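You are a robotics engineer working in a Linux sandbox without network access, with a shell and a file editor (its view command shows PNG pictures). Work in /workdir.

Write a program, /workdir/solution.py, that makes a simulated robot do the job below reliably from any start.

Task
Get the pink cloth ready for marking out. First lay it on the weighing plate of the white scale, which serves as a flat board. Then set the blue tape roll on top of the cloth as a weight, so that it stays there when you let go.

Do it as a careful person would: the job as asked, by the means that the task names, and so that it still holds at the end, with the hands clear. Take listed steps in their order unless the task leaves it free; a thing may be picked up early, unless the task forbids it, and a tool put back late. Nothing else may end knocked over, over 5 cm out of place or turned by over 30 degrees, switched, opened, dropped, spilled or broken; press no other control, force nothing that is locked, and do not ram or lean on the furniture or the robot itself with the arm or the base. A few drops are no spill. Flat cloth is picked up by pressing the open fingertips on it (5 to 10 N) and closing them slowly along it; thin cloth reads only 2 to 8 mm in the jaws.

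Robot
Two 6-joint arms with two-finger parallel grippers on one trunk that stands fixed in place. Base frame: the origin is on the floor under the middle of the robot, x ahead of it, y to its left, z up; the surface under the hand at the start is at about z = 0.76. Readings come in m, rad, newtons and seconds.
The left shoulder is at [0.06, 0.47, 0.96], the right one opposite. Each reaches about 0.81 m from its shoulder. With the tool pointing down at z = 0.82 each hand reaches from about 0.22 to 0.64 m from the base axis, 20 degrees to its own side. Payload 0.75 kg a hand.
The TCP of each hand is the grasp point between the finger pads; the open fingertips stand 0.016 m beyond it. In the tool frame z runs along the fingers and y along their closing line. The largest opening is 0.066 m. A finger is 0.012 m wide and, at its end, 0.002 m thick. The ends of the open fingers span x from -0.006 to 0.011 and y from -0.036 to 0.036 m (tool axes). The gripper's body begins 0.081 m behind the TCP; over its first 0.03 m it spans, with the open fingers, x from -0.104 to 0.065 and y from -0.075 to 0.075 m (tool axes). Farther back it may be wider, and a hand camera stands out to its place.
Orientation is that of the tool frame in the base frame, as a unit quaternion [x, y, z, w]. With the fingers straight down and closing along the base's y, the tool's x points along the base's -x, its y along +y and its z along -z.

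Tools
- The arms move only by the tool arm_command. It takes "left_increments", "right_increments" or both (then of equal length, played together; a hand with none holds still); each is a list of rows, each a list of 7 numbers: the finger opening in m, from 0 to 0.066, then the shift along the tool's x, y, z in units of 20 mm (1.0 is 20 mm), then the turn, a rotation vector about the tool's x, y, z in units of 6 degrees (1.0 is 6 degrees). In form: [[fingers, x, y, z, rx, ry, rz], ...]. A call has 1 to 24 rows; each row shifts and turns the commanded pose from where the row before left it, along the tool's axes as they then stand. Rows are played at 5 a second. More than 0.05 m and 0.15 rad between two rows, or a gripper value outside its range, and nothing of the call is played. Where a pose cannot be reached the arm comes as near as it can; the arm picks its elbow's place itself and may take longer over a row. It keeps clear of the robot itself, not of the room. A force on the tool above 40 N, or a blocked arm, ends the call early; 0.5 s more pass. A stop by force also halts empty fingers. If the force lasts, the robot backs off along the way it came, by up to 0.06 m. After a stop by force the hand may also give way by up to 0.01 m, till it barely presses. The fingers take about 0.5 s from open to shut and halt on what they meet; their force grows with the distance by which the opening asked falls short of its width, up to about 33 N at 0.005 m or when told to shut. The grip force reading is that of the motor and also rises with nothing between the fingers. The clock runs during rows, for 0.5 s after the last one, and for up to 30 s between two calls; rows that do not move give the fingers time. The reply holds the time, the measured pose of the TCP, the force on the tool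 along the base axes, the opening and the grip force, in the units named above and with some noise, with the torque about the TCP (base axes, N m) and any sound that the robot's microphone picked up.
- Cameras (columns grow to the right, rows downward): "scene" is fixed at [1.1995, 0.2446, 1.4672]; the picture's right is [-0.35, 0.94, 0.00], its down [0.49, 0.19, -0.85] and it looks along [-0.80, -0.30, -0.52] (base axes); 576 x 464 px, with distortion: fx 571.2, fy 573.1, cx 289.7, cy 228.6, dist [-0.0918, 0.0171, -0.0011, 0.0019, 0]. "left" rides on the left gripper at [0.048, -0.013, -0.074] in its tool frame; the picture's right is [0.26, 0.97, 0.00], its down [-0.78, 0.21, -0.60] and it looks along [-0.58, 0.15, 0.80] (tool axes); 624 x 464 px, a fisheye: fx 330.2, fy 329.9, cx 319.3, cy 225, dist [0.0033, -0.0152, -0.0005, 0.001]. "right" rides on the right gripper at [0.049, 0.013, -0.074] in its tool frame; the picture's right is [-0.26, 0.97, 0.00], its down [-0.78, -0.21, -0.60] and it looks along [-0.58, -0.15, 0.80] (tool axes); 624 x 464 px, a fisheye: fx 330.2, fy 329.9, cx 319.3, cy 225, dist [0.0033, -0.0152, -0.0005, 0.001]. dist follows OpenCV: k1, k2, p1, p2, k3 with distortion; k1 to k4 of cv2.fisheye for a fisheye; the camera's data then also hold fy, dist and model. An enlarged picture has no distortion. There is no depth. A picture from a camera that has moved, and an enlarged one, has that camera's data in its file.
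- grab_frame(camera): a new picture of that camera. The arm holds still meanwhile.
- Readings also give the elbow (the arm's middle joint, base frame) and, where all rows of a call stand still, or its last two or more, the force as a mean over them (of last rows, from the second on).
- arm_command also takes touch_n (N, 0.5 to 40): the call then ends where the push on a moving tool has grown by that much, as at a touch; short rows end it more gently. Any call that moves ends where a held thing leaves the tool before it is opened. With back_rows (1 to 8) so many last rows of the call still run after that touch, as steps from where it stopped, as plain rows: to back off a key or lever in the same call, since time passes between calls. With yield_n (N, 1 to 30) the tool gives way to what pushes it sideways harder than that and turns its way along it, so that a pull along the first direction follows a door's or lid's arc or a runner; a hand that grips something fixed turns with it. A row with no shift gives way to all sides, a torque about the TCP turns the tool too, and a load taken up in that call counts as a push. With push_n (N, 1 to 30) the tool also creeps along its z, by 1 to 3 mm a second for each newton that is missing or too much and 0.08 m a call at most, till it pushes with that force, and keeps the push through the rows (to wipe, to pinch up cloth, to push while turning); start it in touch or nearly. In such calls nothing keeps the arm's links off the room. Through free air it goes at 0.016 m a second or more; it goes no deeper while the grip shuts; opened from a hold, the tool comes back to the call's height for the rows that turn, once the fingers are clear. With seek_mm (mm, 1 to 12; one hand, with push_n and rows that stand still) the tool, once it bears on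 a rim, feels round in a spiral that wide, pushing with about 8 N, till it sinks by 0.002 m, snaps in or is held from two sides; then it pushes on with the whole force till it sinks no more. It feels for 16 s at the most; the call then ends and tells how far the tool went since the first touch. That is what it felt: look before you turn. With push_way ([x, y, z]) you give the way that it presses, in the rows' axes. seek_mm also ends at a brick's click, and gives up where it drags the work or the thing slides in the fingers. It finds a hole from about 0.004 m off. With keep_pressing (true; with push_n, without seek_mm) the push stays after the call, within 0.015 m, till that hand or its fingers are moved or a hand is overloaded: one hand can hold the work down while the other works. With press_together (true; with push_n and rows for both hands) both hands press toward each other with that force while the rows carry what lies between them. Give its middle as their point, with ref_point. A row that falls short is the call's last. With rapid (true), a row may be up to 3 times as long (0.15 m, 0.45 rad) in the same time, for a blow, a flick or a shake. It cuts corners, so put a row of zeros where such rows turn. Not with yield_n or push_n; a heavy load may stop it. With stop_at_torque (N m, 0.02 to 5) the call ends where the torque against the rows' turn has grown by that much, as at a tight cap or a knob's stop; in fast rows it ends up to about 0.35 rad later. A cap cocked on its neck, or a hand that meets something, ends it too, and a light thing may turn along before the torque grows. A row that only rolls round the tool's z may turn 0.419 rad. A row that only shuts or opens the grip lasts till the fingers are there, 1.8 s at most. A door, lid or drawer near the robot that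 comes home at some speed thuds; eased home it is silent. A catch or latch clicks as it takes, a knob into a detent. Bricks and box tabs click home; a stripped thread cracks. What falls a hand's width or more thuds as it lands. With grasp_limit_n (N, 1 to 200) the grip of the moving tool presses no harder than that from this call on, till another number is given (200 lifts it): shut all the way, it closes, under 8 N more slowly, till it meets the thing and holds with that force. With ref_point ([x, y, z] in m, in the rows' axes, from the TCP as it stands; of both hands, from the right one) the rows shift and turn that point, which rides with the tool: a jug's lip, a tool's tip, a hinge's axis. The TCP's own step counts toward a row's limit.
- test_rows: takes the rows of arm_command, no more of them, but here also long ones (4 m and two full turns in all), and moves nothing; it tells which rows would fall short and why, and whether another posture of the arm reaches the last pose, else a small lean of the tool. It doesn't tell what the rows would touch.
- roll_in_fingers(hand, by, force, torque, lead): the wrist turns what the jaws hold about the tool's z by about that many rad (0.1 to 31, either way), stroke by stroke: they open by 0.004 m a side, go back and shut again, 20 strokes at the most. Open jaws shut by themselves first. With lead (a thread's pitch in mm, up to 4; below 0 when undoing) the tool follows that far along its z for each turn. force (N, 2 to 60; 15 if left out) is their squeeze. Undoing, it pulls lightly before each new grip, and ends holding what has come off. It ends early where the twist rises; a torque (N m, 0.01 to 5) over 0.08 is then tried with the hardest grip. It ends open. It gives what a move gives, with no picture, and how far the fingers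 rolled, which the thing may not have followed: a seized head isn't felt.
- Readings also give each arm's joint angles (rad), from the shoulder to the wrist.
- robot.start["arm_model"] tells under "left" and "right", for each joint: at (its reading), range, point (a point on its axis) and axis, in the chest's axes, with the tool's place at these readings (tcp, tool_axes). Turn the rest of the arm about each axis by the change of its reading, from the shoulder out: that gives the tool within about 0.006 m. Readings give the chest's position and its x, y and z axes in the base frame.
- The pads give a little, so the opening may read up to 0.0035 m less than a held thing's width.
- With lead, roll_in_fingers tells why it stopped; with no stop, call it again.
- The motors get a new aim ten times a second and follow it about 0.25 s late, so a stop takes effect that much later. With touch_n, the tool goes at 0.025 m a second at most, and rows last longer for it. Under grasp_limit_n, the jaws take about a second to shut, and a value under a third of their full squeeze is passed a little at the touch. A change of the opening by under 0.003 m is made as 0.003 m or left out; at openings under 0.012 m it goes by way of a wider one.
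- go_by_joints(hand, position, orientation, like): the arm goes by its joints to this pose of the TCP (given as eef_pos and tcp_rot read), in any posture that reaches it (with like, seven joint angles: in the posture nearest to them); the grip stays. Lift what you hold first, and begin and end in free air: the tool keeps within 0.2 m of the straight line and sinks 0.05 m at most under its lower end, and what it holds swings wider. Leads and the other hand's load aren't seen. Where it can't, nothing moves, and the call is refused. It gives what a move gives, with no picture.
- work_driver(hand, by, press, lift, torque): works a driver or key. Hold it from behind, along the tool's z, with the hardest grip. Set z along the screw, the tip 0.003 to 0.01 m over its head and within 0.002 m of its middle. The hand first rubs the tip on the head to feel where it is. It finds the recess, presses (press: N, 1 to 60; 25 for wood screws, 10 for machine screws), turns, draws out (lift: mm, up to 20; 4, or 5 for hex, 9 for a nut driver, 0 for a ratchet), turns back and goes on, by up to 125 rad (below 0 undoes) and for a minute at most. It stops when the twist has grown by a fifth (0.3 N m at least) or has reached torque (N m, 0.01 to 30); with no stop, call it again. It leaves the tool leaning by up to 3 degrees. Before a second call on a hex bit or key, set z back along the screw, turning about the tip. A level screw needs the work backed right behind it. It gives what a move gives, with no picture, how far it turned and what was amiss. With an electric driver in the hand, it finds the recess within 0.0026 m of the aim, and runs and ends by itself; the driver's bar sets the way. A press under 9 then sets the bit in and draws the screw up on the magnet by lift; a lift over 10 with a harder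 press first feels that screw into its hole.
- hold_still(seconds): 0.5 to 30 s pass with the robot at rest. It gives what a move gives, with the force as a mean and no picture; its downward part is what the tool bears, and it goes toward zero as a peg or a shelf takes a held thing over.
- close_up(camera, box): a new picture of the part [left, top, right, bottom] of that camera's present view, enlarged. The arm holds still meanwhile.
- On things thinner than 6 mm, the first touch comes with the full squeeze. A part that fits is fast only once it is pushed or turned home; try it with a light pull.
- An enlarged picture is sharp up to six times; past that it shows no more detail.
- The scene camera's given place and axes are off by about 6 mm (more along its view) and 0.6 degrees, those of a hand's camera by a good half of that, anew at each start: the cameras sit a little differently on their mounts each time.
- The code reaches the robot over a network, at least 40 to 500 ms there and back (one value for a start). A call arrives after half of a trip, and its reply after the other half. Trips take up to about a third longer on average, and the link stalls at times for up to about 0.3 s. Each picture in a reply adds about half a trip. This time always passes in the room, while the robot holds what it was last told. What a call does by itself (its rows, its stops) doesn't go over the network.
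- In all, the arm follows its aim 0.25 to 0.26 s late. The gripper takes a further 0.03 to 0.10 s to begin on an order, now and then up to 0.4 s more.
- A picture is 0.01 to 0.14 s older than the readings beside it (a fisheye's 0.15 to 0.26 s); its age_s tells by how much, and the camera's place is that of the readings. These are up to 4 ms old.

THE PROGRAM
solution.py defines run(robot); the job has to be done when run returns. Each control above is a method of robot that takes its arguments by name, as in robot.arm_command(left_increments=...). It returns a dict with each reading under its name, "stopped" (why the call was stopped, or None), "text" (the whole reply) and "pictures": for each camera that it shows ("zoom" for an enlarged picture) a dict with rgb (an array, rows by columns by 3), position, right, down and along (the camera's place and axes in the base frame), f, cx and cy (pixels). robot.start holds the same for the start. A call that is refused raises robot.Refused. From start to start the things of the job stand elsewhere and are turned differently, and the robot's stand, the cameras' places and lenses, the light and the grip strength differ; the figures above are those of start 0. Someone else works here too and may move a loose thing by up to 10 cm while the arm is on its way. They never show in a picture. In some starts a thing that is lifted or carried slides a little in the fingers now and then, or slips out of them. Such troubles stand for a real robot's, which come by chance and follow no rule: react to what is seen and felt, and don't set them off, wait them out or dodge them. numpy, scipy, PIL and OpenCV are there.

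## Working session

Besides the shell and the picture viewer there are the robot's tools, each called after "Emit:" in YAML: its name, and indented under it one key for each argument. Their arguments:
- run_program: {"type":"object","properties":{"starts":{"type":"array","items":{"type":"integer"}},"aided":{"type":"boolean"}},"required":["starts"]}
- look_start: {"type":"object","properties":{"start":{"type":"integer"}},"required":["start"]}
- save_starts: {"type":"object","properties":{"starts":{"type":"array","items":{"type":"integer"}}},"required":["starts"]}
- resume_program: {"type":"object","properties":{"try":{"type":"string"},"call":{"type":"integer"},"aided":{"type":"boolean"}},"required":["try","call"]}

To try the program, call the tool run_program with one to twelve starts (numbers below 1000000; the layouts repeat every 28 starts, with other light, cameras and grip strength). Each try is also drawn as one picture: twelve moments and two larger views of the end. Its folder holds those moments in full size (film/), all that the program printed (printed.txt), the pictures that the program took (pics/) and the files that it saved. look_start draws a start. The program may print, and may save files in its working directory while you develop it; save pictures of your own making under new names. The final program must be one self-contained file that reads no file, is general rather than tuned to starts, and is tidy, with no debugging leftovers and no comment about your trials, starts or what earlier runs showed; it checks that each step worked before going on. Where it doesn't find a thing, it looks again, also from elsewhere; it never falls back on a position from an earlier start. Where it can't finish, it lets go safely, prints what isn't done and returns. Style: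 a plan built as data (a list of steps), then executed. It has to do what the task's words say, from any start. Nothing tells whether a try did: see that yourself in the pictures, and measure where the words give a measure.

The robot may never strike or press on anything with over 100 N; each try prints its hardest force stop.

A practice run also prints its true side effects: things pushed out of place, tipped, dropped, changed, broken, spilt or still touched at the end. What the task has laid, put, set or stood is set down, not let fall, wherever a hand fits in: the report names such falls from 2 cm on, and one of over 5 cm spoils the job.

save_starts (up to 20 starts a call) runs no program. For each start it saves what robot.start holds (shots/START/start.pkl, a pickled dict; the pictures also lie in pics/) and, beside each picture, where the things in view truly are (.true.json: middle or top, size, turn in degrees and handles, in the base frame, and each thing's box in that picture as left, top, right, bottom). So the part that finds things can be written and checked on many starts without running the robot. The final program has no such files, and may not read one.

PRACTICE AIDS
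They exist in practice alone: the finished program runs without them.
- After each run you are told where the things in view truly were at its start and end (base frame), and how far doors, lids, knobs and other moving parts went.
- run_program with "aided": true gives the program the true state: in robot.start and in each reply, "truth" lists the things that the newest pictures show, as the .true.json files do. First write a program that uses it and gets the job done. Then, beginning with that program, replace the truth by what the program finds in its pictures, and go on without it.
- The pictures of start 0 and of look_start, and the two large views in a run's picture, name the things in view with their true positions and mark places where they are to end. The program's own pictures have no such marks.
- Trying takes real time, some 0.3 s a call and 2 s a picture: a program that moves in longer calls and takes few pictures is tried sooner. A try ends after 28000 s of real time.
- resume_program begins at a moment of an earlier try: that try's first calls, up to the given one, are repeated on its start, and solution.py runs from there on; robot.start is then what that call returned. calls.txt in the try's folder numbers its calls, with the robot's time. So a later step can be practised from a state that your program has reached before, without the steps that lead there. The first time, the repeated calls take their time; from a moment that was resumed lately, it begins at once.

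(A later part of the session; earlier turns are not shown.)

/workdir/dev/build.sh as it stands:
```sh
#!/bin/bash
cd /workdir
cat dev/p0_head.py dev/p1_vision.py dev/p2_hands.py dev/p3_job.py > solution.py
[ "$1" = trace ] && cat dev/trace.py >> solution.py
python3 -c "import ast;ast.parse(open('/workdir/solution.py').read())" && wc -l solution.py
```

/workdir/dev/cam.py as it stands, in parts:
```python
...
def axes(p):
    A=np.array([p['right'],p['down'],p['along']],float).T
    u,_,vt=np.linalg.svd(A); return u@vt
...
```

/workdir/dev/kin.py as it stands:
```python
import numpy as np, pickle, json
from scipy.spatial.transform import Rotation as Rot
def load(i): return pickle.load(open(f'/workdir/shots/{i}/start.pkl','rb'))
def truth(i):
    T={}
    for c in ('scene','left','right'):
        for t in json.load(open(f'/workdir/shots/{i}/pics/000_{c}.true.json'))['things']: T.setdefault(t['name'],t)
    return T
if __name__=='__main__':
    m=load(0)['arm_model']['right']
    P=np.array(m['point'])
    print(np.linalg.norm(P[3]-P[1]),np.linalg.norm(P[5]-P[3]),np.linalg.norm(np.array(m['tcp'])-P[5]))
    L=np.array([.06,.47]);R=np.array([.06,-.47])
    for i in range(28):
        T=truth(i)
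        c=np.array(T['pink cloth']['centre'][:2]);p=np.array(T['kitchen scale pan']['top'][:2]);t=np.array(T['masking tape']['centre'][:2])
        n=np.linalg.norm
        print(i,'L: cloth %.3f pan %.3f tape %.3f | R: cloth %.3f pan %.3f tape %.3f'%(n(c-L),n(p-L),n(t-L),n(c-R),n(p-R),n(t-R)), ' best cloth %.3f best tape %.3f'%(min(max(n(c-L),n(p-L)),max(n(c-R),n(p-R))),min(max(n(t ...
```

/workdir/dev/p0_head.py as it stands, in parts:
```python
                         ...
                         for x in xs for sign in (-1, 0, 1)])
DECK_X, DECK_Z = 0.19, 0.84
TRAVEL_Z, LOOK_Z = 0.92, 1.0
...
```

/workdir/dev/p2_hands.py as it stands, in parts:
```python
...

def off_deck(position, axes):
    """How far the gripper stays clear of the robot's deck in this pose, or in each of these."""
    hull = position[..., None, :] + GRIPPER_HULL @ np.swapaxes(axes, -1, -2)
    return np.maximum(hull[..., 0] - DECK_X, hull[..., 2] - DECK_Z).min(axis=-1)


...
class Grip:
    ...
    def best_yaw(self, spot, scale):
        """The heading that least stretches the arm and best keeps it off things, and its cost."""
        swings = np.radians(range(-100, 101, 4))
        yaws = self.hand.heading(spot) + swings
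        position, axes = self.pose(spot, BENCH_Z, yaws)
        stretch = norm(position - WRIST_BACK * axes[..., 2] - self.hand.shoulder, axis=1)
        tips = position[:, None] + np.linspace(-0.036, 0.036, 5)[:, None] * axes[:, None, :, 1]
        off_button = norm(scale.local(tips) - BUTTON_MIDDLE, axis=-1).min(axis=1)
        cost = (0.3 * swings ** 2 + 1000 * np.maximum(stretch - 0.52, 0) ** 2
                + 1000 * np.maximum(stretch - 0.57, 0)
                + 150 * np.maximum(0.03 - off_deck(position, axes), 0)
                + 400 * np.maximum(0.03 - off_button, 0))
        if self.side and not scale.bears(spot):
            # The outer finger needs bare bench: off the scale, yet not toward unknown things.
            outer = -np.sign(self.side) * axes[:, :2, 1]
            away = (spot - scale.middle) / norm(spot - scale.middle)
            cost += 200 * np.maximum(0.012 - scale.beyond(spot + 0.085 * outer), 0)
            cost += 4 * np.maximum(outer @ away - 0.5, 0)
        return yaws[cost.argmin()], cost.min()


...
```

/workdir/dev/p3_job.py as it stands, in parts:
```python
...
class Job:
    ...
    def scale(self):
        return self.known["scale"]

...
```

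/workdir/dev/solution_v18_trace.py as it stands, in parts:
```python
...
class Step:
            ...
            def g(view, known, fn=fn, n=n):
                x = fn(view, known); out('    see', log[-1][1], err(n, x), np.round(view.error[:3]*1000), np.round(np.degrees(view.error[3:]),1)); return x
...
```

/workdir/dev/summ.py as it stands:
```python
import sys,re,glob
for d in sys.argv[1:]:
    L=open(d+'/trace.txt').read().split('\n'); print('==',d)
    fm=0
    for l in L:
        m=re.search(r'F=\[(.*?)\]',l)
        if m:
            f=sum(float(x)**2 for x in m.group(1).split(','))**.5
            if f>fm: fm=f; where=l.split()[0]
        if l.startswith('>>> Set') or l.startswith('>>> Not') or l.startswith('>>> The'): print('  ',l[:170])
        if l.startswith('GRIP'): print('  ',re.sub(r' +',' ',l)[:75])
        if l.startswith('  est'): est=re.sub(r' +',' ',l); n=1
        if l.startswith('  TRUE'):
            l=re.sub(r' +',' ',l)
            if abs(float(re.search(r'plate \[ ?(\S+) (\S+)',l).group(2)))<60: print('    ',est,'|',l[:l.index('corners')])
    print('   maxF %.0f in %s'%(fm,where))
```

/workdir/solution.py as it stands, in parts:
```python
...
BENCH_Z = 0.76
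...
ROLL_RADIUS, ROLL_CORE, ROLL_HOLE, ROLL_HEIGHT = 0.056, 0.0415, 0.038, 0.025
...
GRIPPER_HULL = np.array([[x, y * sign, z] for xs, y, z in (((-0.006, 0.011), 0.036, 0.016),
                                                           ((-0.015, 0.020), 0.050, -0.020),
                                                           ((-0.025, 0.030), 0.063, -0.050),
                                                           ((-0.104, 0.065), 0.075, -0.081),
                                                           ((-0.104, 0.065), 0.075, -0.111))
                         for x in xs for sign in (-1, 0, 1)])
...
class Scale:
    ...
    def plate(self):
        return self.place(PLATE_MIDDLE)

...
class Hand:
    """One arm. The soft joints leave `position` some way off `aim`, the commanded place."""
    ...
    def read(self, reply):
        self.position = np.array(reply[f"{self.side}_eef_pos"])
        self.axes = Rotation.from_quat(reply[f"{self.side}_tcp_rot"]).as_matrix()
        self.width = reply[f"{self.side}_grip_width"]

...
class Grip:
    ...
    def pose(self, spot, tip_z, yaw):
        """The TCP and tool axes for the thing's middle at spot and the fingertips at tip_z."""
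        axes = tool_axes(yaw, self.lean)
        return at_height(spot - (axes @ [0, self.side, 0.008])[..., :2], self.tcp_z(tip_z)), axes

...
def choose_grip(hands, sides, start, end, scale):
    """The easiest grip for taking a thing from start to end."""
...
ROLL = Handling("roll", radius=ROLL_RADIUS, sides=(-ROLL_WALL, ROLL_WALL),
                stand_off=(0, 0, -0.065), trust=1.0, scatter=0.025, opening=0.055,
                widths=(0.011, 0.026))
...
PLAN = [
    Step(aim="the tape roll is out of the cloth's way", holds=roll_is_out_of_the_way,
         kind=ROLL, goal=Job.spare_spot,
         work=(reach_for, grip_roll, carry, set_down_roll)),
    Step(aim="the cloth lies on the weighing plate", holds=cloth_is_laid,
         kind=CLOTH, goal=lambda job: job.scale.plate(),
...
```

View /workdir/viz/a.png

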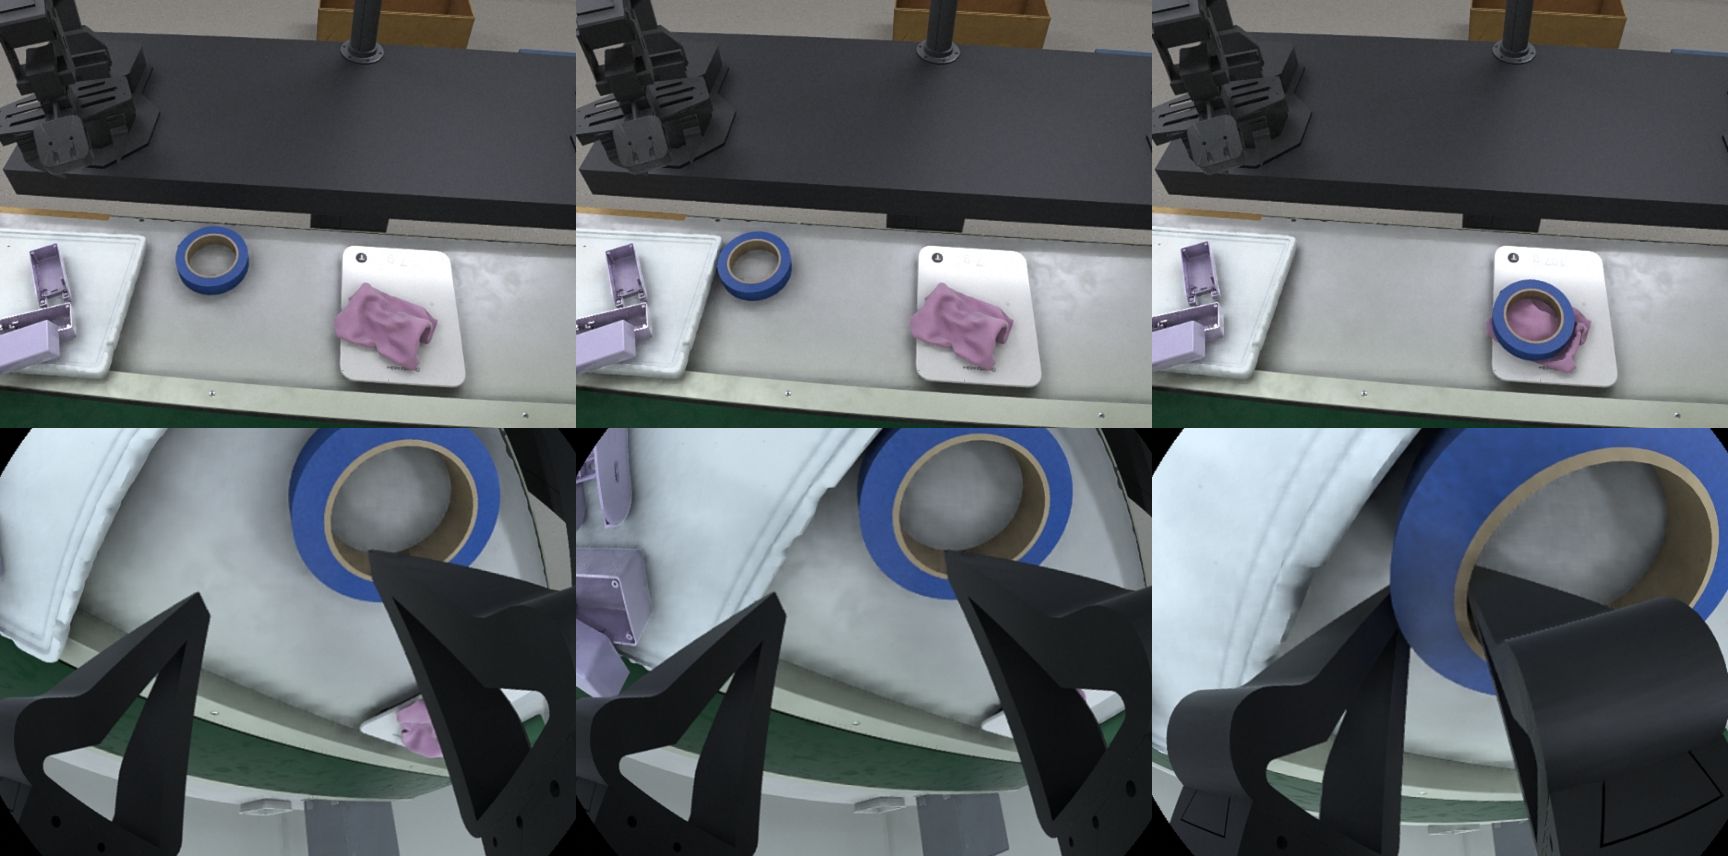

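```bash
cd /workdir && cat > dev/ev22.py <<'EOF'
import sys; sys.path.insert(0,'/workdir/dev')
exec(open('/workdir/solution.py').read())
from kin import load,truth
class R: start=load(0)
hands=[Hand(R,'left'),Hand(R,'right')]
def intrusion(g,spot):
    p,a=g.pose(spot,BENCH_Z+0.006,g.start_yaw)
    H=GRIPPER_HULL.copy(); H[:18,1]-=np.sign(H[:18,1])*0.0055
    pts=[]
    for t in np.linspace(0,1,8):
        pts.append(H[:6]*(1-t)+H[6:12]*t); pts.append(H[6:12]*(1-t)+H[12:18]*t)
    P=p+np.vstack(pts)@a.T; P=P[P[:,2]<0.812]
    return spot[1]-P[:,1].min()-ROLL_RADIUS
if __name__=='__main__':
  for sx,sy in ((0.35,0.054),(0.374,-0.01),(0.312,0.14),(0.372,0.19),(0.4,0.118)):
    sc=Scale(np.array([sx,sy]),0.0,1)
    print('scale',sx,sy)
    for dy in (-0.34,-0.30,-0.26,-0.22,-0.18):
        row=f' dy {dy}'
        for x in (0.26,0.30,0.34,0.38,0.42):
            spot=np.array([x,sy+dy]); g=choose_grip(hands,ROLL.sides,spot,sc.plate(),sc)
            row+=f" | {g.hand.side[0]}{'+' if g.side>0 else '-'} l{np.degrees(g.lean):2.0f} y{np.degrees(g.start_yaw):4.0f} c{g.cost:4.1f} i{intrusion(g,spot)*1000:3.0f}"
        print(row)
EOF
python3 dev/ev22.py
```

```text
scale 0.35 0.054
 dy -0.34 | r+ l16 y  83 c 1.4 i -9 | r+ l16 y  53 c 1.0 i 30 | r+ l18 y  61 c 1.1 i 25 | r+ l18 y  66 c 1.2 i 19 | r- l18 y  27 c 1.3 i-34
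 dy -0.3 | r+ l18 y  84 c 1.3 i -8 | r+ l16 y  55 c 1.0 i 28 | r+ l18 y  59 c 1.0 i 28 | r+ l18 y  67 c 1.2 i 18 | r- l18 y  32 c 1.2 i-32
 dy -0.26 | r+ l18 y  85 c 1.3 i -9 | r+ l18 y  56 c 1.0 i 31 | r+ l18 y  59 c 1.0 i 28 | r+ l18 y  68 c 1.1 i 17 | r- l18 y  36 c 1.2 i-29
 dy -0.22 | r+ l18 y  85 c 1.3 i -9 | r+ l18 y  56 c 1.0 i 31 | r+ l18 y  59 c 1.0 i 27 | r- l18 y  44 c 1.1 i-26 | r- l18 y  40 c 1.2 i-27
 dy -0.18 | r+ l18 y  84 c 1.2 i -7 | r+ l18 y  55 c 1.0 i 32 | r+ l18 y  59 c 1.0 i 28 | r- l18 y  47 c 1.1 i-25 | r- l18 y  44 c 1.1 i-26
scale 0.374 -0.01
 dy -0.34 | r+ l10 y  83 c 0.7 i-13 | r+ l 8 y  51 c 0.3 i 26 | r+ l 8 y  55 c 0.4 i 21 | r+ l 8 y  61 c 0.5 i 15 | r- l10 y  18 c 0.5 i-43
 dy -0.3 | r+ l10 y  83 c 0.6 i-13 | r+ l 8 y  50 c 0.3 i 27 | r+ l 8 y  54 c 0.3 i 23 | r+ l 8 y  63 c 0.4 i 12 | r- l10 y  24 c 0.5 i-41
 dy -0.26 | r+ l10 y  81 c 0.6 i-10 | r+ l 8 y  48 c 0.3 i 28 | r+ l 8 y  56 c 0.3 i 21 | r- l10 y  32 c 0.4 i-37 | r- l10 y  29 c 0.4 i-38
 dy -0.22 | r+ l10 y  82 c 0.5 i-12 | r+ l 8 y  45 c 0.2 i 31 | r+ l 8 y  53 c 0.3 i 24 | r- l10 y  37 c 0.4 i-35 | r- l10 y  34 c 0.4 i-36
 dy -0.18 | r+ l10 y  82 c 0.5 i-13 | r+ l 8 y  49 c 0.3 i 27 | r+ l 8 y  53 c 0.3 i 23 | r- l 8 y  41 c 0.3 i-37 | r- l10 y  38 c 0.4 i-35
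scale 0.312 0.14
 dy -0.34 | r+ l32 y  85 c 3.5 i  8 | r+ l32 y  64 c 3.3 i 40 | r+ l32 y  68 c 3.4 i 35 | r+ l32 y  72 c 3.4 i 29 | r+ l32 y  81 c 3.6 i 16
 dy -0.3 | r+ l32 y  85 c 3.5 i  9 | r+ l32 y  64 c 3.3 i 40 | r+ l32 y  68 c 3.4 i 35 | r+ l32 y  76 c 3.5 i 24 | r+ l32 y  81 c 3.5 i 16
 dy -0.26 | l- l26 y -83 c 2.6 i-49 | l- l26 y -60 c 2.1 i-56 | l- l28 y -41 c 2.6 i-58 | r+ l32 y  76 c 3.4 i 24 | r+ l32 y  84 c 3.6 i 10
 dy -0.22 | l- l20 y -86 c 1.3 i-49 | l- l14 y -46 c 0.8 i-51 | l- l20 y -35 c 1.2 i-55 | l- l24 y -36 c 1.9 i-57 | l- l30 y -33 c 2.8 i-59
 dy -0.18 | l- l 8 y -81 c 0.4 i-44 | l- l 6 y -37 c 0.2 i-49 | l- l10 y -29 c 0.4 i-51 | l- l16 y -30 c 0.8 i-55 | l- l22 y -31 c 1.5 i-56
scale 0.372 0.19
 dy -0.34 | l- l34 y -84 c 4.1 i-48 | l- l34 y -65 c 3.6 i-54 | l- l36 y -46 c 4.1 i-61 | l- l36 y -43 c 5.4 i-61 | l- l36 y -40 c23.9 i-61
 dy -0.3 | l- l24 y -83 c 2.3 i-49 | l- l24 y -60 c 1.8 i-55 | l- l26 y -40 c 2.2 i-57 | l- l30 y -37 c 3.1 i-59 | l- l36 y -38 c 4.2 i-61
 dy -0.26 | l- l14 y -82 c 1.0 i-48 | l- l12 y -42 c 0.6 i-50 | l- l16 y -31 c 0.9 i-55 | l- l22 y -31 c 1.5 i-56 | l- l28 y -32 c 2.4 i-58
 dy -0.22 | l- l 6 y -80 c 0.4 i-43 | l- l 4 y -40 c 0.1 i-47 | l- l 8 y -33 c 0.3 i-50 | l- l14 y -29 c 0.6 i-53 | l- l20 y -26 c 1.2 i-56
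 dy -0.18 | l- l 0 y -83 c 0.2 i-38 | l- l 0 y -58 c 0.0 i-40 | l- l 2 y -43 c 0.0 i-44 | l- l 6 y -31 c 0.2 i-50 | l- l10 y -20 c 0.5 i-53
scale 0.4 0.118
 dy -0.34 | r+ l36 y  87 c 5.0 i  8 | r+ l36 y  66 c 4.7 i 40 | r+ l36 y  54 c 4.7 i 53 | r+ l36 y  58 c 4.7 i 49 | r+ l36 y  67 c 4.8 i 39
 dy -0.3 | r+ l36 y  87 c 4.9 i  7 | r+ l36 y  66 c 4.7 i 40 | r+ l36 y  50 c 4.6 i 56 | r+ l36 y  58 c 4.7 i 49 | r+ l36 y  67 c 4.8 i 39
 dy -0.26 | l- l32 y -84 c 3.6 i-48 | l- l28 y -61 c 3.2 i-56 | l- l34 y -45 c 3.6 i-60 | r+ l36 y  58 c 4.7 i 49 | r- l36 y  42 c 4.7 i -9
 dy -0.22 | l- l22 y -83 c 2.0 i-50 | l- l22 y -59 c 1.5 i-54 | l- l24 y -40 c 1.9 i-56 | l- l28 y -37 c 2.7 i-58 | l- l34 y -38 c 3.8 i-60
 dy -0.18 | l- l14 y -81 c 0.8 i-48 | l- l10 y -38 c 0.4 i-50 | l- l16 y -34 c 0.8 i-54 | l- l20 y -31 c 1.3 i-56 | l- l26 y -32 c 2.1 i-57
```

```bash
cd /workdir && python3 - <<'EOF'
p='dev/p2_hands.py'; s=open(p).read()
old='''            # The outer finger needs bare bench: off the scale, yet not toward unknown things.
            outer = -np.sign(self.side) * axes[:, :2, 1]
            away = (spot - scale.middle) / norm(spot - scale.middle)
            cost += 200 * np.maximum(0.012 - scale.beyond(spot + 0.085 * outer), 0)
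            cost += 4 * np.maximum(outer @ away - 0.5, 0)
'''
new='''            # The outer finger needs bare bench: off the scale, yet not beyond the roll, where
            # other things are the likelier to stand the farther it is from the scale.
            outer = -np.sign(self.side) * axes[:, :2, 1]
            cost += 200 * np.maximum(0.012 - scale.beyond(spot + 0.085 * outer), 0)
            distance = norm(spot - scale.middle)
            fingers = outline_at(FINGERS_HULL, position, axes)[..., :2]
            beyond = norm(fingers - scale.middle, axis=-1).max(axis=1) - distance - ROLL_RADIUS
            cost += np.interp(distance, (0.22, 0.34), (5, 60)) * np.maximum(beyond, 0)
'''
assert old in s; s=s.replace(old,new)
old='''def off_deck(position, axes):
    """How far the gripper stays clear of the robot's deck in this pose, or in each of these."""
    hull = position[..., None, :] + GRIPPER_HULL @ np.swapaxes(axes, -1, -2)
'''
new='''def outline_at(hull, position, axes):
    """Where the points of a hull are with the tool in this pose, or in each of these."""
    return position[..., None, :] + hull @ np.swapaxes(axes, -1, -2)


def off_deck(position, axes):
    """How far the gripper stays clear of the robot's deck."""
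    hull = outline_at(GRIPPER_HULL, position, axes)
'''
assert old in s; s=s.replace(old,new)
open(p,'w').write(s)
p='dev/p0_head.py'; s=open(p).read()
old='DECK_X, DECK_Z'
s=s.replace(old,'FINGERS_HULL = GRIPPER_HULL[GRIPPER_HULL[:, 2] > -0.06]\n'+old,1)
open(p,'w').write(s)
EOF
dev/build.sh; python3 dev/ev22.py
```

```text
1012 solution.py
scale 0.35 0.054
 dy -0.34 | r+ l16 y  83 c 1.4 i -9 | r+ l18 y  85 c 1.4 i-10 | r- l18 y   9 c 1.6 i-45 | r- l18 y  30 c 1.2 i-33 | r- l18 y  27 c 1.3 i-34
 dy -0.3 | r+ l18 y  84 c 1.3 i -8 | r+ l18 y  87 c 1.4 i-13 | r- l18 y  11 c 1.6 i-44 | r- l18 y  35 c 1.2 i-30 | r- l18 y  32 c 1.2 i-32
 dy -0.26 | r+ l18 y  85 c 1.3 i -9 | r+ l16 y  84 c 1.3 i-11 | r+ l18 y  95 c 1.6 i-17 | r- l18 y  40 c 1.2 i-28 | r- l18 y  36 c 1.2 i-29
 dy -0.22 | r+ l18 y  85 c 1.3 i -9 | r+ l18 y  84 c 1.3 i -7 | r+ l18 y  87 c 1.4 i-13 | r- l18 y  44 c 1.1 i-26 | r- l18 y  40 c 1.2 i-27
 dy -0.18 | r+ l18 y  84 c 1.2 i -7 | r+ l18 y  83 c 1.3 i -6 | r- l20 y  95 c 1.4 i -8 | r- l18 y  47 c 1.1 i-25 | r- l18 y  44 c 1.1 i-26
scale 0.374 -0.01
 dy -0.34 | r+ l10 y  83 c 0.7 i-13 | r+ l10 y  79 c 0.7 i -6 | r- l 8 y  23 c 0.5 i-44 | r- l10 y  21 c 0.5 i-42 | r- l10 y  18 c 0.5 i-43
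 dy -0.3 | r+ l10 y  83 c 0.6 i-13 | r+ l10 y  78 c 0.6 i -5 | r- l10 y  22 c 0.5 i-42 | r- l10 y  27 c 0.4 i-39 | r- l10 y  24 c 0.5 i-41
 dy -0.26 | r+ l10 y  81 c 0.6 i-10 | r+ l10 y  76 c 0.5 i -2 | r- l 8 y  24 c 0.5 i-44 | r- l10 y  32 c 0.4 i-37 | r- l10 y  29 c 0.4 i-38
 dy -0.22 | r+ l10 y  82 c 0.5 i-12 | r+ l 8 y  73 c 0.5 i -2 | r- l10 y  21 c 0.5 i-42 | r- l10 y  37 c 0.4 i-35 | r- l10 y  34 c 0.4 i-36
 dy -0.18 | r+ l10 y  82 c 0.5 i-13 | r+ l10 y  73 c 0.4 i  1 | r- l10 y  21 c 0.5 i-42 | r- l 8 y  41 c 0.3 i-37 | r- l10 y  38 c 0.4 i-35
scale 0.312 0.14
 dy -0.34 | r+ l32 y  89 c 3.7 i  1 | r+ l32 y  96 c 3.9 i  1 | r+ l32 y 104 c 4.1 i  1 | r- l30 y  28 c 3.9 i-24 | r- l32 y  37 c 3.8 i-14
 dy -0.3 | r+ l32 y  89 c 3.6 i  2 | r+ l32 y  96 c 3.8 i  1 | r+ l32 y 104 c 4.0 i  1 | r- l30 y  28 c 3.9 i-24 | r- l32 y  41 c 3.7 i-11
 dy -0.26 | l- l26 y -83 c 2.6 i-49 | l- l26 y -60 c 2.1 i-56 | l- l28 y -41 c 2.6 i-58 | l- l34 y -42 c 3.5 i-60 | r- l32 y  44 c 3.7 i -9
 dy -0.22 | l- l20 y -86 c 1.3 i-49 | l- l14 y -46 c 0.8 i-51 | l- l20 y -35 c 1.2 i-55 | l- l24 y -36 c 1.9 i-57 | l- l30 y -33 c 2.8 i-59
 dy -0.18 | l- l 8 y -81 c 0.4 i-44 | l- l 6 y -37 c 0.2 i-49 | l- l10 y -29 c 0.4 i-51 | l- l16 y -30 c 0.8 i-55 | l- l22 y -31 c 1.5 i-56
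scale 0.372 0.19
 dy -0.34 | l- l34 y -84 c 4.1 i-48 | l- l34 y -65 c 3.6 i-54 | l- l36 y -46 c 4.1 i-61 | l- l36 y -43 c 5.4 i-61 | l- l36 y -40 c23.9 i-61
 dy -0.3 | l- l24 y -83 c 2.3 i-49 | l- l24 y -60 c 1.8 i-55 | l- l26 y -40 c 2.2 i-57 | l- l30 y -37 c 3.1 i-59 | l- l36 y -38 c 4.2 i-61
 dy -0.26 | l- l14 y -82 c 1.0 i-48 | l- l12 y -42 c 0.6 i-50 | l- l16 y -31 c 0.9 i-55 | l- l22 y -31 c 1.5 i-56 | l- l28 y -32 c 2.4 i-58
 dy -0.22 | l- l 6 y -80 c 0.4 i-43 | l- l 4 y -40 c 0.1 i-47 | l- l 8 y -33 c 0.3 i-50 | l- l14 y -29 c 0.6 i-53 | l- l20 y -26 c 1.2 i-56
 dy -0.18 | l- l 0 y -83 c 0.2 i-38 | l- l 0 y -58 c 0.0 i-40 | l- l 2 y -43 c 0.0 i-44 | l- l 6 y -31 c 0.2 i-50 | l- l10 y -20 c 0.5 i-53
scale 0.4 0.118
 dy -0.34 | r+ l36 y 107 c 5.3 i  3 | r+ l36 y  82 c 5.2 i 16 | r+ l36 y  90 c 5.3 i  3 | r- l36 y  22 c 4.9 i-25 | r- l36 y  35 c 4.8 i-14
 dy -0.3 | r+ l36 y 103 c 5.2 i  3 | r+ l36 y  82 c 5.1 i 16 | r+ l36 y  90 c 5.2 i  3 | r- l36 y  22 c 5.0 i-24 | r- l36 y  39 c 4.8 i-11
 dy -0.26 | l- l32 y -84 c 3.6 i-48 | l- l28 y -61 c 3.2 i-56 | l- l34 y -45 c 3.6 i-60 | l- l36 y -42 c 4.8 i-61 | r- l36 y  42 c 4.7 i -9
 dy -0.22 | l- l22 y -83 c 2.0 i-50 | l- l22 y -59 c 1.5 i-54 | l- l24 y -40 c 1.9 i-56 | l- l28 y -37 c 2.7 i-58 | l- l34 y -38 c 3.8 i-60
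 dy -0.18 | l- l14 y -81 c 0.8 i-48 | l- l10 y -38 c 0.4 i-50 | l- l16 y -34 c 0.8 i-54 | l- l20 y -31 c 1.3 i-56 | l- l26 y -32 c 2.1 i-57
```

```bash
cd /workdir && python3 - <<'EOF'
import sys; sys.path.insert(0,'dev')
from kin import truth
import numpy as np
T=truth(0)
for n in ('foam tray','fan shell','passed tote','kitchen scale','masking tape'):
    if n in T: print({k:v for k,v in T[n].items() if k!='box'})
for i in range(28):
    T=truth(i); t=T['foam tray']; s=T['kitchen scale']['centre']; r=T['masking tape']['centre']
    print(i,'scale',s[:2],'roll dy %.3f'%(r[1]-s[1]),'x',r[0],'tray dy %.3f'%(t['centre'][1]-s[1]),'roll-tray %.3f'%(r[1]-t['centre'][1]))
EOF
```

```text
{'name': 'foam tray', 'centre': [0.425, -0.425, 0.785], 'size': [0.269, 0.246, 0.018], 'yaw': -88.0, 'tilt': 7, 'foot_top_z': [0.76, 0.81]}
{'name': 'fan shell', 'centre': [0.529, -0.403, 0.824], 'size': [0.105, 0.044, 0.027], 'yaw': -71.0, 'tilt': 166, 'foot_top_z': [0.798, 0.851]}
{'name': 'kitchen scale', 'centre': [0.4, 0.112, 0.769], 'size': [0.17, 0.22, 0.018], 'yaw': -90.0, 'tilt': 0, 'foot_top_z': [0.76, 0.778]}
{'name': 'masking tape', 'centre': [0.329, -0.172, 0.772], 'size': [0.112, 0.112, 0.025], 'yaw': -19.0, 'tilt': 0, 'foot_top_z': [0.76, 0.785]}
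0 scale [0.4, 0.112] roll dy -0.284 x 0.329 tray dy -0.537 roll-tray 0.253
1 scale [0.36, 0.09] roll dy -0.271 x 0.313 tray dy -0.515 roll-tray 0.244
2 scale [0.4, 0.151] roll dy -0.235 x 0.319 tray dy -0.526 roll-tray 0.291
3 scale [0.313, 0.19] roll dy -0.246 x 0.288 tray dy -0.515 roll-tray 0.269
4 scale [0.465, -0.01] roll dy -0.239 x 0.395 tray dy -0.515 roll-tray 0.276
5 scale [0.327, 0.19] roll dy -0.301 x 0.257 tray dy -0.515 roll-tray 0.214
6 scale [0.324, 0.14] roll dy -0.235 x 0.277 tray dy -0.515 roll-tray 0.280
7 scale [0.324, 0.19] roll dy -0.234 x 0.285 tray dy -0.515 roll-tray 0.281
8 scale [0.35, 0.054] roll dy -0.286 x 0.282 tray dy -0.529 roll-tray 0.243
9 scale [0.312, 0.14] roll dy -0.302 x 0.309 tray dy -0.515 roll-tray 0.213
10 scale [0.311, 0.14] roll dy -0.243 x 0.286 tray dy -0.515 roll-tray 0.272
11 scale [0.35, 0.019] roll dy -0.189 x 0.289 tray dy -0.544 roll-tray 0.355
12 scale [0.374, -0.01] roll dy -0.195 x 0.316 tray dy -0.515 roll-tray 0.320
13 scale [0.4, 0.118] roll dy -0.172 x 0.32 tray dy -0.543 roll-tray 0.371
14 scale [0.313, 0.09] roll dy -0.188 x 0.269 tray dy -0.515 roll-tray 0.327
15 scale [0.372, 0.19] roll dy -0.180 x 0.311 tray dy -0.515 roll-tray 0.335
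16 scale [0.317, 0.09] roll dy -0.274 x 0.251 tray dy -0.515 roll-tray 0.241
17 scale [0.35, 0.113] roll dy -0.244 x 0.293 tray dy -0.538 roll-tray 0.294
18 scale [0.363, 0.09] roll dy -0.202 x 0.316 tray dy -0.515 roll-tray 0.313
19 scale [0.326, 0.14] roll dy -0.254 x 0.259 tray dy -0.515 roll-tray 0.261
20 scale [0.326, 0.14] roll dy -0.265 x 0.256 tray dy -0.515 roll-tray 0.250
21 scale [0.4, 0.206] roll dy -0.252 x 0.338 tray dy -0.531 roll-tray 0.279
22 scale [0.314, 0.14] roll dy -0.191 x 0.262 tray dy -0.515 roll-tray 0.324
23 scale [0.35, 0.105] roll dy -0.160 x 0.285 tray dy -0.530 roll-tray 0.370
24 scale [0.329, 0.04] roll dy -0.253 x 0.296 tray dy -0.515 roll-tray 0.262
25 scale [0.4, 0.024] roll dy -0.177 x 0.326 tray dy -0.499 roll-tray 0.322
26 scale [0.367, 0.19] roll dy -0.199 x 0.323 tray dy -0.515 roll-tray 0.316
27 scale [0.377, 0.09] roll dy -0.270 x 0.318 tray dy -0.515 roll-tray 0.245
```

```bash
cd /workdir && cp solution.py dev/solution_v21.py && dev/build.sh trace
```

```text
1141 solution.py
```

Emit:
run_program:
  starts: [400,208,401,420]
  aided: true

```text
start 400: the program ran to its end; ended at 187 s after 102 calls; force stops 0; side effects: none; picture: runs/040_start400/film.png
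truly, at the start (base frame, m): pink cloth middle [0.431, -0.151, 0.778], its own corners [[0.426, -0.145, 0.761], [0.451, -0.169, 0.761], [0.444, -0.145, 0.761], [0.415, -0.138, 0.761]], 31% lying open; kitchen scale pan top [0.368, 0.054, 0.778], turned -90.0 degrees; masking tape middle [0.282, -0.232, 0.772], turned -13.0 degrees; kitchen scale middle [0.35, 0.054, 0.769], turned -90.0 degrees; kitchen scale tare button middle [0.264, -0.001, 0.779], slid to -0.0 (shut 0.0, open 0.002); fan shell middle [0.479, -0.453, 0.824], turned -71.0 degrees; fan shell middle [0.442, -0.448, 0.809], turned -67.0 degrees; fan shell middle [0.351, -0.464, 0.797], turned 31.0 degrees; foam tray middle [0.375, -0.475, 0.785], turned -88.0 degrees; small button middle [0.295, -0.632, 0.782], turned 15.0 degrees; small button middle [0.275, -0.634, 0.787], turned 100.0 degrees; small button middle [0.277, -0.632, 0.783], turned 53.0 degrees
truly, at the end (base frame, m): pink cloth middle [0.369, 0.031, 0.782], its own corners [[0.38, 0.024, 0.779], [0.366, 0.028, 0.785], [0.37, 0.053, 0.78], [0.382, 0.045, 0.779]], 38% lying open; kitchen scale pan top [0.368, 0.054, 0.778], turned -90.0 degrees; masking tape middle [0.373, 0.021, 0.796], turned -66.0 degrees; fan shell middle [0.351, -0.464, 0.797], turned 31.0 degrees; wired fan shell middle [0.34, 0.46, 0.777], turned 4.0 degrees; fan shell middle [0.442, -0.448, 0.809], turned -67.0 degrees; foam tray middle [0.375, -0.475, 0.785], turned -88.0 degrees; passed tote middle [0.335, 0.49, 0.79], turned -92.0 degrees; fan shell middle [0.479, -0.453, 0.824], turned -71.0 degrees; small button middle [0.254, -0.628, 0.785], turned -121.0 degrees; small button middle [0.275, -0.634, 0.787], turned 100.0 degrees; small button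 middle [0.295, -0.632, 0.782], turned 15.0 degrees; small button middle [0.277, -0.632, 0.783], turned 53.0 degrees; small button middle [0.262, -0.632, 0.784], turned -106.0 degrees; small button middle [0.267, -0.633, 0.782], turned 1.0 degrees; small button middle [0.286, -0.635, 0.781], turned -62.0 degrees
truly, parts that move: kitchen scale tare button slides from 0 (shut) to 2 (open) mm: -0 at the start, -0 to -0 on the way, -0 at the end; socket lead turns from 0 (shut) to 105 (open) degrees: -80 at the start, -80 to -80 on the way, -80 at the end; socket lead turns from 0 (shut) to 105 (open) degrees: -80 at the start, -80 to -80 on the way, -80 at the end
Working so that the cloth lies on the weighing plate.
Working so that the tape roll rests on the cloth.
Done: the cloth lies on the plate with the tape roll on it.

start 208: the program ran to its end; ended at 194 s after 132 calls; force stops 0; side effects: none; picture: runs/040_start208/film.png
truly, at the start (base frame, m): pink cloth middle [0.481, -0.201, 0.778], its own corners [[0.476, -0.195, 0.761], [0.501, -0.219, 0.761], [0.494, -0.195, 0.761], [0.465, -0.188, 0.761]], 31% lying open; kitchen scale pan top [0.392, -0.01, 0.778], turned -90.0 degrees; masking tape middle [0.316, -0.205, 0.772], turned -86.0 degrees; kitchen scale middle [0.374, -0.01, 0.769], turned -90.0 degrees; kitchen scale tare button middle [0.288, -0.065, 0.779], slid to -0.0 (shut 0.0, open 0.002); fan shell middle [0.529, -0.503, 0.824], turned -71.0 degrees; fan shell middle [0.492, -0.498, 0.809], turned -67.0 degrees; fan shell middle [0.4, -0.514, 0.797], turned 31.0 degrees; foam tray middle [0.425, -0.525, 0.785], turned -88.0 degrees; small button middle [0.345, -0.683, 0.782], turned 15.0 degrees; small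 button middle [0.325, -0.684, 0.787], turned 100.0 degrees; small button middle [0.327, -0.682, 0.783], turned 53.0 degrees; small button middle [0.341, -0.693, 0.789], turned -38.0 degrees; small button middle [0.353, -0.688, 0.782], turned 32.0 degrees; small button middle [0.303, -0.678, 0.785], turned -121.0 degrees; small button middle [0.335, -0.685, 0.781], turned -62.0 degrees
truly, at the end (base frame, m): pink cloth middle [0.403, -0.014, 0.782], its own corners [[0.401, -0.013, 0.789], [0.401, -0.005, 0.779], [0.422, -0.01, 0.779], [0.387, -0.013, 0.779]], 38% lying open; kitchen scale pan top [0.392, -0.01, 0.778], turned -90.0 degrees; masking tape middle [0.405, -0.018, 0.795], turned -31.0 degrees; socket lead middle [0.388, 0.406, 0.783], turned to -80.0 degrees (shut 0.0, open 105.0); wired fan shell middle [0.39, 0.41, 0.777], turned 4.0 degrees; passed tote middle [0.385, 0.44, 0.79], turned -92.0 degrees; socket lead middle [0.388, 0.484, 0.783], turned to -80.0 degrees (shut 0.0, open 105.0); wired fan shell middle [0.39, 0.485, 0.777], turned -2.0 degrees; fan shell middle [0.4, -0.514, 0.797], turned 31.0 degrees; foam tray middle [0.425, -0.525, 0.785], turned -88.0 degrees; fan shell middle [0.492, -0.498, 0.809], turned -67.0 degrees; fan shell middle [0.529, -0.503, 0.824], turned -71.0 degrees; kitchen scale tare button middle [0.288, -0.065, 0.779], slid to -0.0 (shut 0.0, open 0.002); small button middle [0.303, -0.678, 0.785], turned -121.0 degrees; small button middle [0.312, -0.682, 0.784], turned -106.0 degrees; small button middle [0.325, -0.684, 0.787], turned 100.0 degrees
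truly, parts that move: kitchen scale tare button slides from 0 (shut) to 2 (open) mm: -0 at the start, -0 to -0 on the way, -0 at the end; socket lead turns from 0 (shut) to 105 (open) degrees: -80 at the start, -80 to -80 on the way, -80 at the end; socket lead turns from 0 (shut) to 105 (open) degrees: -80 at the start, -80 to -80 on the way, -80 at the end
Working so that the cloth lies on the weighing plate.
Working so that the tape roll rests on the cloth.
Setback: stopped in row 3 (right hand): the held thing left the tool; the commanded pose is now the measured one
Working so that the tape roll rests on the cloth.
Done: the cloth lies on the plate with the tape roll on it.

start 401: the program ran to its end; ended at 172 s after 101 calls; force stops 0; side effects: none; picture: runs/040_start401/film.png
truly, at the start (base frame, m): pink cloth middle [0.431, -0.051, 0.778], its own corners [[0.426, -0.045, 0.761], [0.451, -0.069, 0.761], [0.444, -0.045, 0.761], [0.415, -0.038, 0.761]], 31% lying open; kitchen scale pan top [0.33, 0.14, 0.778], turned -90.0 degrees; masking tape middle [0.309, -0.162, 0.772], turned 97.0 degrees; kitchen scale middle [0.312, 0.14, 0.769], turned -90.0 degrees; kitchen scale tare button middle [0.226, 0.085, 0.779], slid to -0.0 (shut 0.0, open 0.002); fan shell middle [0.35, -0.364, 0.797], turned 31.0 degrees; fan shell middle [0.442, -0.348, 0.809], turned -67.0 degrees; fan shell middle [0.479, -0.353, 0.824], turned -71.0 degrees; foam tray middle [0.375, -0.375, 0.785], turned -88.0 degrees
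truly, at the end (base frame, m): pink cloth middle [0.325, 0.136, 0.783], its own corners [[0.332, 0.145, 0.78], [0.343, 0.07, 0.779], [0.316, 0.14, 0.779], [0.313, 0.171, 0.779]], 45% lying open; kitchen scale pan top [0.33, 0.14, 0.778], turned -90.0 degrees; masking tape middle [0.325, 0.13, 0.795], turned 36.0 degrees; fan shell middle [0.35, -0.364, 0.797], turned 31.0 degrees; foam tray middle [0.375, -0.375, 0.785], turned -88.0 degrees; fan shell middle [0.442, -0.348, 0.809], turned -67.0 degrees; fan shell middle [0.479, -0.353, 0.824], turned -71.0 degrees; small button middle [0.275, -0.534, 0.787], turned 100.0 degrees; small button middle [0.295, -0.533, 0.782], turned 15.0 degrees; small button middle [0.253, -0.528, 0.785], turned -121.0 degrees; small button middle [0.277, -0.532, 0.783], turned 53.0 degrees; small button middle [0.262, -0.532, 0.784], turned -106.0 degrees; small button middle [0.292, -0.543, 0.789], turned -38.0 degrees; small button middle [0.285, -0.535, 0.781], turned -62.0 degrees; small button middle [0.267, -0.533, 0.782], turned 1.0 degrees; small button middle [0.303, -0.538, 0.782], turned 32.0 degrees
truly, parts that move: kitchen scale tare button slides from 0 (shut) to 2 (open) mm: -0 at the start, -0 to -0 on the way, -0 at the end; socket lead turns from 0 (shut) to 105 (open) degrees: -80 at the start, -80 to -80 on the way, -80 at the end; socket lead turns from 0 (shut) to 105 (open) degrees: -80 at the start, -80 to -80 on the way, -80 at the end; socket lead turns from 0 (shut) to 105 (open) degrees: -80 at the start, -80 to -80 on the way, -80 at the end
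Working so that the cloth lies on the weighing plate.
Working so that the tape roll rests on the cloth.
Done: the cloth lies on the plate with the tape roll on it.

start 420: the program ran to its end; ended at 142 s after 105 calls; force stops 0; side effects: none; picture: runs/040_start420/film.png
truly, at the start (base frame, m): pink cloth middle [0.481, -0.101, 0.778], its own corners [[0.476, -0.095, 0.761], [0.501, -0.119, 0.761], [0.494, -0.095, 0.761], [0.465, -0.088, 0.761]], 31% lying open; kitchen scale pan top [0.418, 0.112, 0.778], turned -90.0 degrees; masking tape middle [0.329, -0.172, 0.772], turned -19.0 degrees; kitchen scale tare button middle [0.314, 0.057, 0.779], slid to -0.0 (shut 0.0, open 0.002); kitchen scale middle [0.4, 0.112, 0.769], turned -90.0 degrees; fan shell middle [0.4, -0.414, 0.797], turned 31.0 degrees; fan shell middle [0.492, -0.398, 0.809], turned -67.0 degrees; fan shell middle [0.529, -0.403, 0.824], turned -71.0 degrees; foam tray middle [0.425, -0.425, 0.785], turned -88.0 degrees
truly, at the end (base frame, m): pink cloth middle [0.424, 0.108, 0.783], its own corners [[0.412, 0.111, 0.792], [0.423, 0.124, 0.79], [0.473, 0.105, 0.779], [0.409, 0.105, 0.78]], 35% lying open; kitchen scale pan top [0.418, 0.112, 0.778], turned -90.0 degrees; masking tape middle [0.415, 0.122, 0.795], turned -68.0 degrees; fan shell middle [0.4, -0.414, 0.797], turned 31.0 degrees; foam tray middle [0.425, -0.425, 0.785], turned -88.0 degrees; socket lead middle [0.388, 0.506, 0.783], turned to -80.0 degrees (shut 0.0, open 105.0); fan shell middle [0.492, -0.398, 0.809], turned -67.0 degrees; wired fan shell middle [0.39, 0.51, 0.777], turned 4.0 degrees; fan shell middle [0.529, -0.403, 0.824], turned -71.0 degrees; charging socket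 middle [0.414, 0.512, 0.77], turned 4.0 degrees; passed tote middle [0.385, 0.54, 0.79], turned -92.0 degrees; small button middle [0.303, -0.578, 0.785], turned -121.0 degrees; small button middle [0.325, -0.584, 0.787], turned 100.0 degrees; small button middle [0.312, -0.582, 0.784], turned -106.0 degrees; small button middle [0.327, -0.582, 0.783], turned 53.0 degrees; small button middle [0.317, -0.583, 0.782], turned 1.0 degrees
truly, parts that move: kitchen scale tare button slides from 0 (shut) to 2 (open) mm: -0 at the start, -0 to -0 on the way, -0 at the end; socket lead turns from 0 (shut) to 105 (open) degrees: -80 at the start, -80 to -80 on the way, -80 at the end; socket lead turns from 0 (shut) to 105 (open) degrees: -80 at the start, -80 to -80 on the way, -80 at the end; socket lead turns from 0 (shut) to 105 (open) degrees: -80 at the start, -80 to -80 on the way, -80 at the end
Working so that the cloth lies on the weighing plate.
Working so that the tape roll rests on the cloth.
Done: the cloth lies on the plate with the tape roll on it.
```

```bash
cd /workdir && dev/build.sh && python3 dev/summ.py runs/040_*
```

```text
1012 solution.py
== runs/040_start208
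   GRIP right [12. 32. 54.] 0 0.4 cloth [-0.4 -1.2] s=0.96
      est cloth-plate [12. -3.] roll-cloth [ -89. -191.] |  TRUE cloth-plate [11. -4. 12.] open 0.35 roll-cloth [ -87. -191. -18.] tilt 0 
   GRIP right [10. 39. 73.] -0.047 0.4 roll [-1.3 0.7] s=0.91 z=0.785 sl=[0. 0
   >>> Setback: stopped in row 3 (right hand): the held thing left the tool; the commanded pose is now the measured one
      est cloth-plate [14. -6.] roll-cloth [ -37. -189.] |  TRUE cloth-plate [11. -4. 12.] open 0.35 roll-cloth [ -33. -192. -18.] tilt 0 
   GRIP right [10. 41. 73.] -0.047 0.4 roll [-1. 0.7] s=0.91 z=0.785 sl=[0. 0.
      est cloth-plate [ 15. -13.] roll-cloth [-1. 5.] |  TRUE cloth-plate [11. -4. 4.] open 0.38 roll-cloth [ 2. -4. 13.] tilt 2 
   maxF 35 in draw_cloth_free
== runs/040_start400
   GRIP right [20. 40. 59.] 0 1.3 cloth [5.6 2.3] s=0.88
      est cloth-plate [ 1. -17.] roll-cloth [ -86. -267.] |  TRUE cloth-plate [ 2. -21. 11.] open 0.35 roll-cloth [ -88. -265. -17.] tilt 0 
   GRIP right [14. 82. 30.] 0.047 1.0 roll [1. 0.6] s=0.82 z=0.785 sl=[ 0. -0.
      est cloth-plate [ -1. -10.] roll-cloth [ 6. -24.] |  TRUE cloth-plate [ 1. -23. 4.] open 0.38 roll-cloth [ 4. -10. 14.] tilt 3 
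   maxF 37 in draw_cloth_free
== runs/040_start401
   GRIP left [ 28. -55. -76.] 0 2.4 cloth [-1.7 -4.4] s=1.00
      est cloth-plate [-1. 1.] roll-cloth [ -18. -299.] |  TRUE cloth-plate [-3. -1. 12.] open 0.41 roll-cloth [ -18. -301. -18.] tilt 0 
   GRIP right [30. 99. 42.] 0.047 3.6 roll [-3.9 1.8] s=0.82 z=0.785 sl=[-0. 0
      est cloth-plate [-10. 10.] roll-cloth [ 5. -19.] |  TRUE cloth-plate [-5. -4. 5.] open 0.45 roll-cloth [ 0. -6. 12.] tilt 2 
   maxF 35 in draw_cloth_free
== runs/040_start420
   GRIP right [36. 42. 59.] 0 4.6 cloth [-3.1 -2.4] s=1.00
      est cloth-plate [9. 2.] roll-cloth [ -98. -287.] |  TRUE cloth-plate [ 8. -2. 12.] open 0.32 roll-cloth [ -97. -282. -18.] tilt 0 
   GRIP right [36. 88. 38.] 0.047 5.0 roll [2.7 8.4] s=0.85 z=0.785 sl=[-0. 0.
      est cloth-plate [3. 1.] roll-cloth [-7. 10.] |  TRUE cloth-plate [ 6. -4. 5.] open 0.35 roll-cloth [-9. 14. 12.] tilt 4 
   maxF 36 in draw_cloth_free
```

```bash
cd /workdir && sed -n 1,200p dev/trace.py | tail -50
```

```text
                return f
            PLAN[1:] = [replace(s, work=(shifted(s.work[0]),) + s.work[1:]) for s in PLAN[1:]]
        if mode == 'wrong':
            def wrong(w):
                def f(job):
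                    w(job); cnt['w'] += 1
                    if cnt['w'] == 1: job.roll.middle = job.roll.middle + 2 * job.grip.side * tool_axes(job.grip.start_yaw, 0)[:2, 1]
                return f
            PLAN[2] = replace(PLAN[2], work=(wrong(PLAN[2].work[0]),) + PLAN[2].work[1:])
        if mode == 'far':
            def far(w):
                def f(job):
                    cnt['w'] += 1
                    if cnt['w'] == 1:
                        h = job.hands[0]; h.travel(np.array([0.55, -0.25, 0.95]), tool_axes(-0.8, 0))
                    w(job)
                return f
            PLAN[2] = replace(PLAN[2], work=(far(PLAN[2].work[0]),) + PLAN[2].work[1:])
        if mode == 'letgo':
            hold0 = Job.check_hold
            def hold(job):
                hold0(job)
                if state['tag'] == 'carry':
                    cnt[job.kind.name] += 1
                    if cnt[job.kind.name] == 3: raise Setback('test')
            Job.check_hold = hold
        if mode == 'parking':
            scene0 = Job.scene_view
            def scene(job):
                v = scene0(job); cnt['s'] += 1
                if cnt['s'] <= 3 or cnt['s'] == 5: v.pink = v.blue = v.seen = v.pink * 0
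                return v
            Job.scene_view = scene
        if mode == 'relay':
            grip0 = choose_grip
            def cg(hands, sides, start, end, scale):
                g = grip0(hands, sides, start, end, scale)
                if norm(end - scale.plate()) < 0.03 and norm(start - end) > 0.205 and __import__('sys')._getframe(1).f_code.co_name == 'plan_grip': g.cost += 9
                return g
            globals()['choose_grip'] = cg
        import builtins
        def pr(*a): builtins.print(*a); out('>>>', *a)
        globals()['print'] = pr
        try: run0(Proxy())
        finally: pickle.dump(log, open('log.pkl', 'wb'))
    return run
DEEP = False
MODES = {}
HOVER = False
run = _traced()
```

```bash
cd /workdir && dev/build.sh trace && python3 - <<'EOF'
s=open('solution.py').read()
hook='''        import builtins
'''
new='''        T0 = {t['name']: t for t in robot.start['truth']['things']} if isinstance(robot.start['truth'], dict) else {t['name']: t for t in robot.start['truth']}
        spot = np.array([T0['masking tape']['centre'][0] + 0.025, T0['foam tray']['centre'][1] + 0.1345 + 0.056 + 0.012])
        def goal0(job):
            cnt['moved'] += 1
            return spot
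        PLAN.insert(0, replace(PLAN[0], aim='roll beside tray', holds=lambda job: cnt['moved'] > 0, goal=goal0))
'''
assert s.count(hook)==1
open('solution.py','w').write(s.replace(hook,new+hook))
EOF
grep -n "truth\|cnt =" dev/trace.py | head; grep -n "def _traced" -A12 dev/trace.py
```

```text
1141 solution.py
12:            tr = rep.get('truth')
65:        out('MODE', mode); cnt = Counter()
4:def _traced(run0=run):
5-    import pickle, time
6-    np.set_printoptions(precision=4, suppress=True, linewidth=220)
7-    N = {'scale': 'kitchen scale', 'cloth': 'pink cloth', 'roll': 'masking tape'}
8-    def run(robot):
9-        f = open('trace.txt', 'w'); T = {}; log = []; state = {'tag': ''}
10-        def out(*a): __import__('builtins').print(*a, file=f, flush=True)
11-        def note(rep):
12-            tr = rep.get('truth')
13-            if tr:
14-                for t in (tr['things'] if isinstance(tr, dict) else tr): T[t['name']] = t
15-        note(robot.start)
16-        class Proxy:
```

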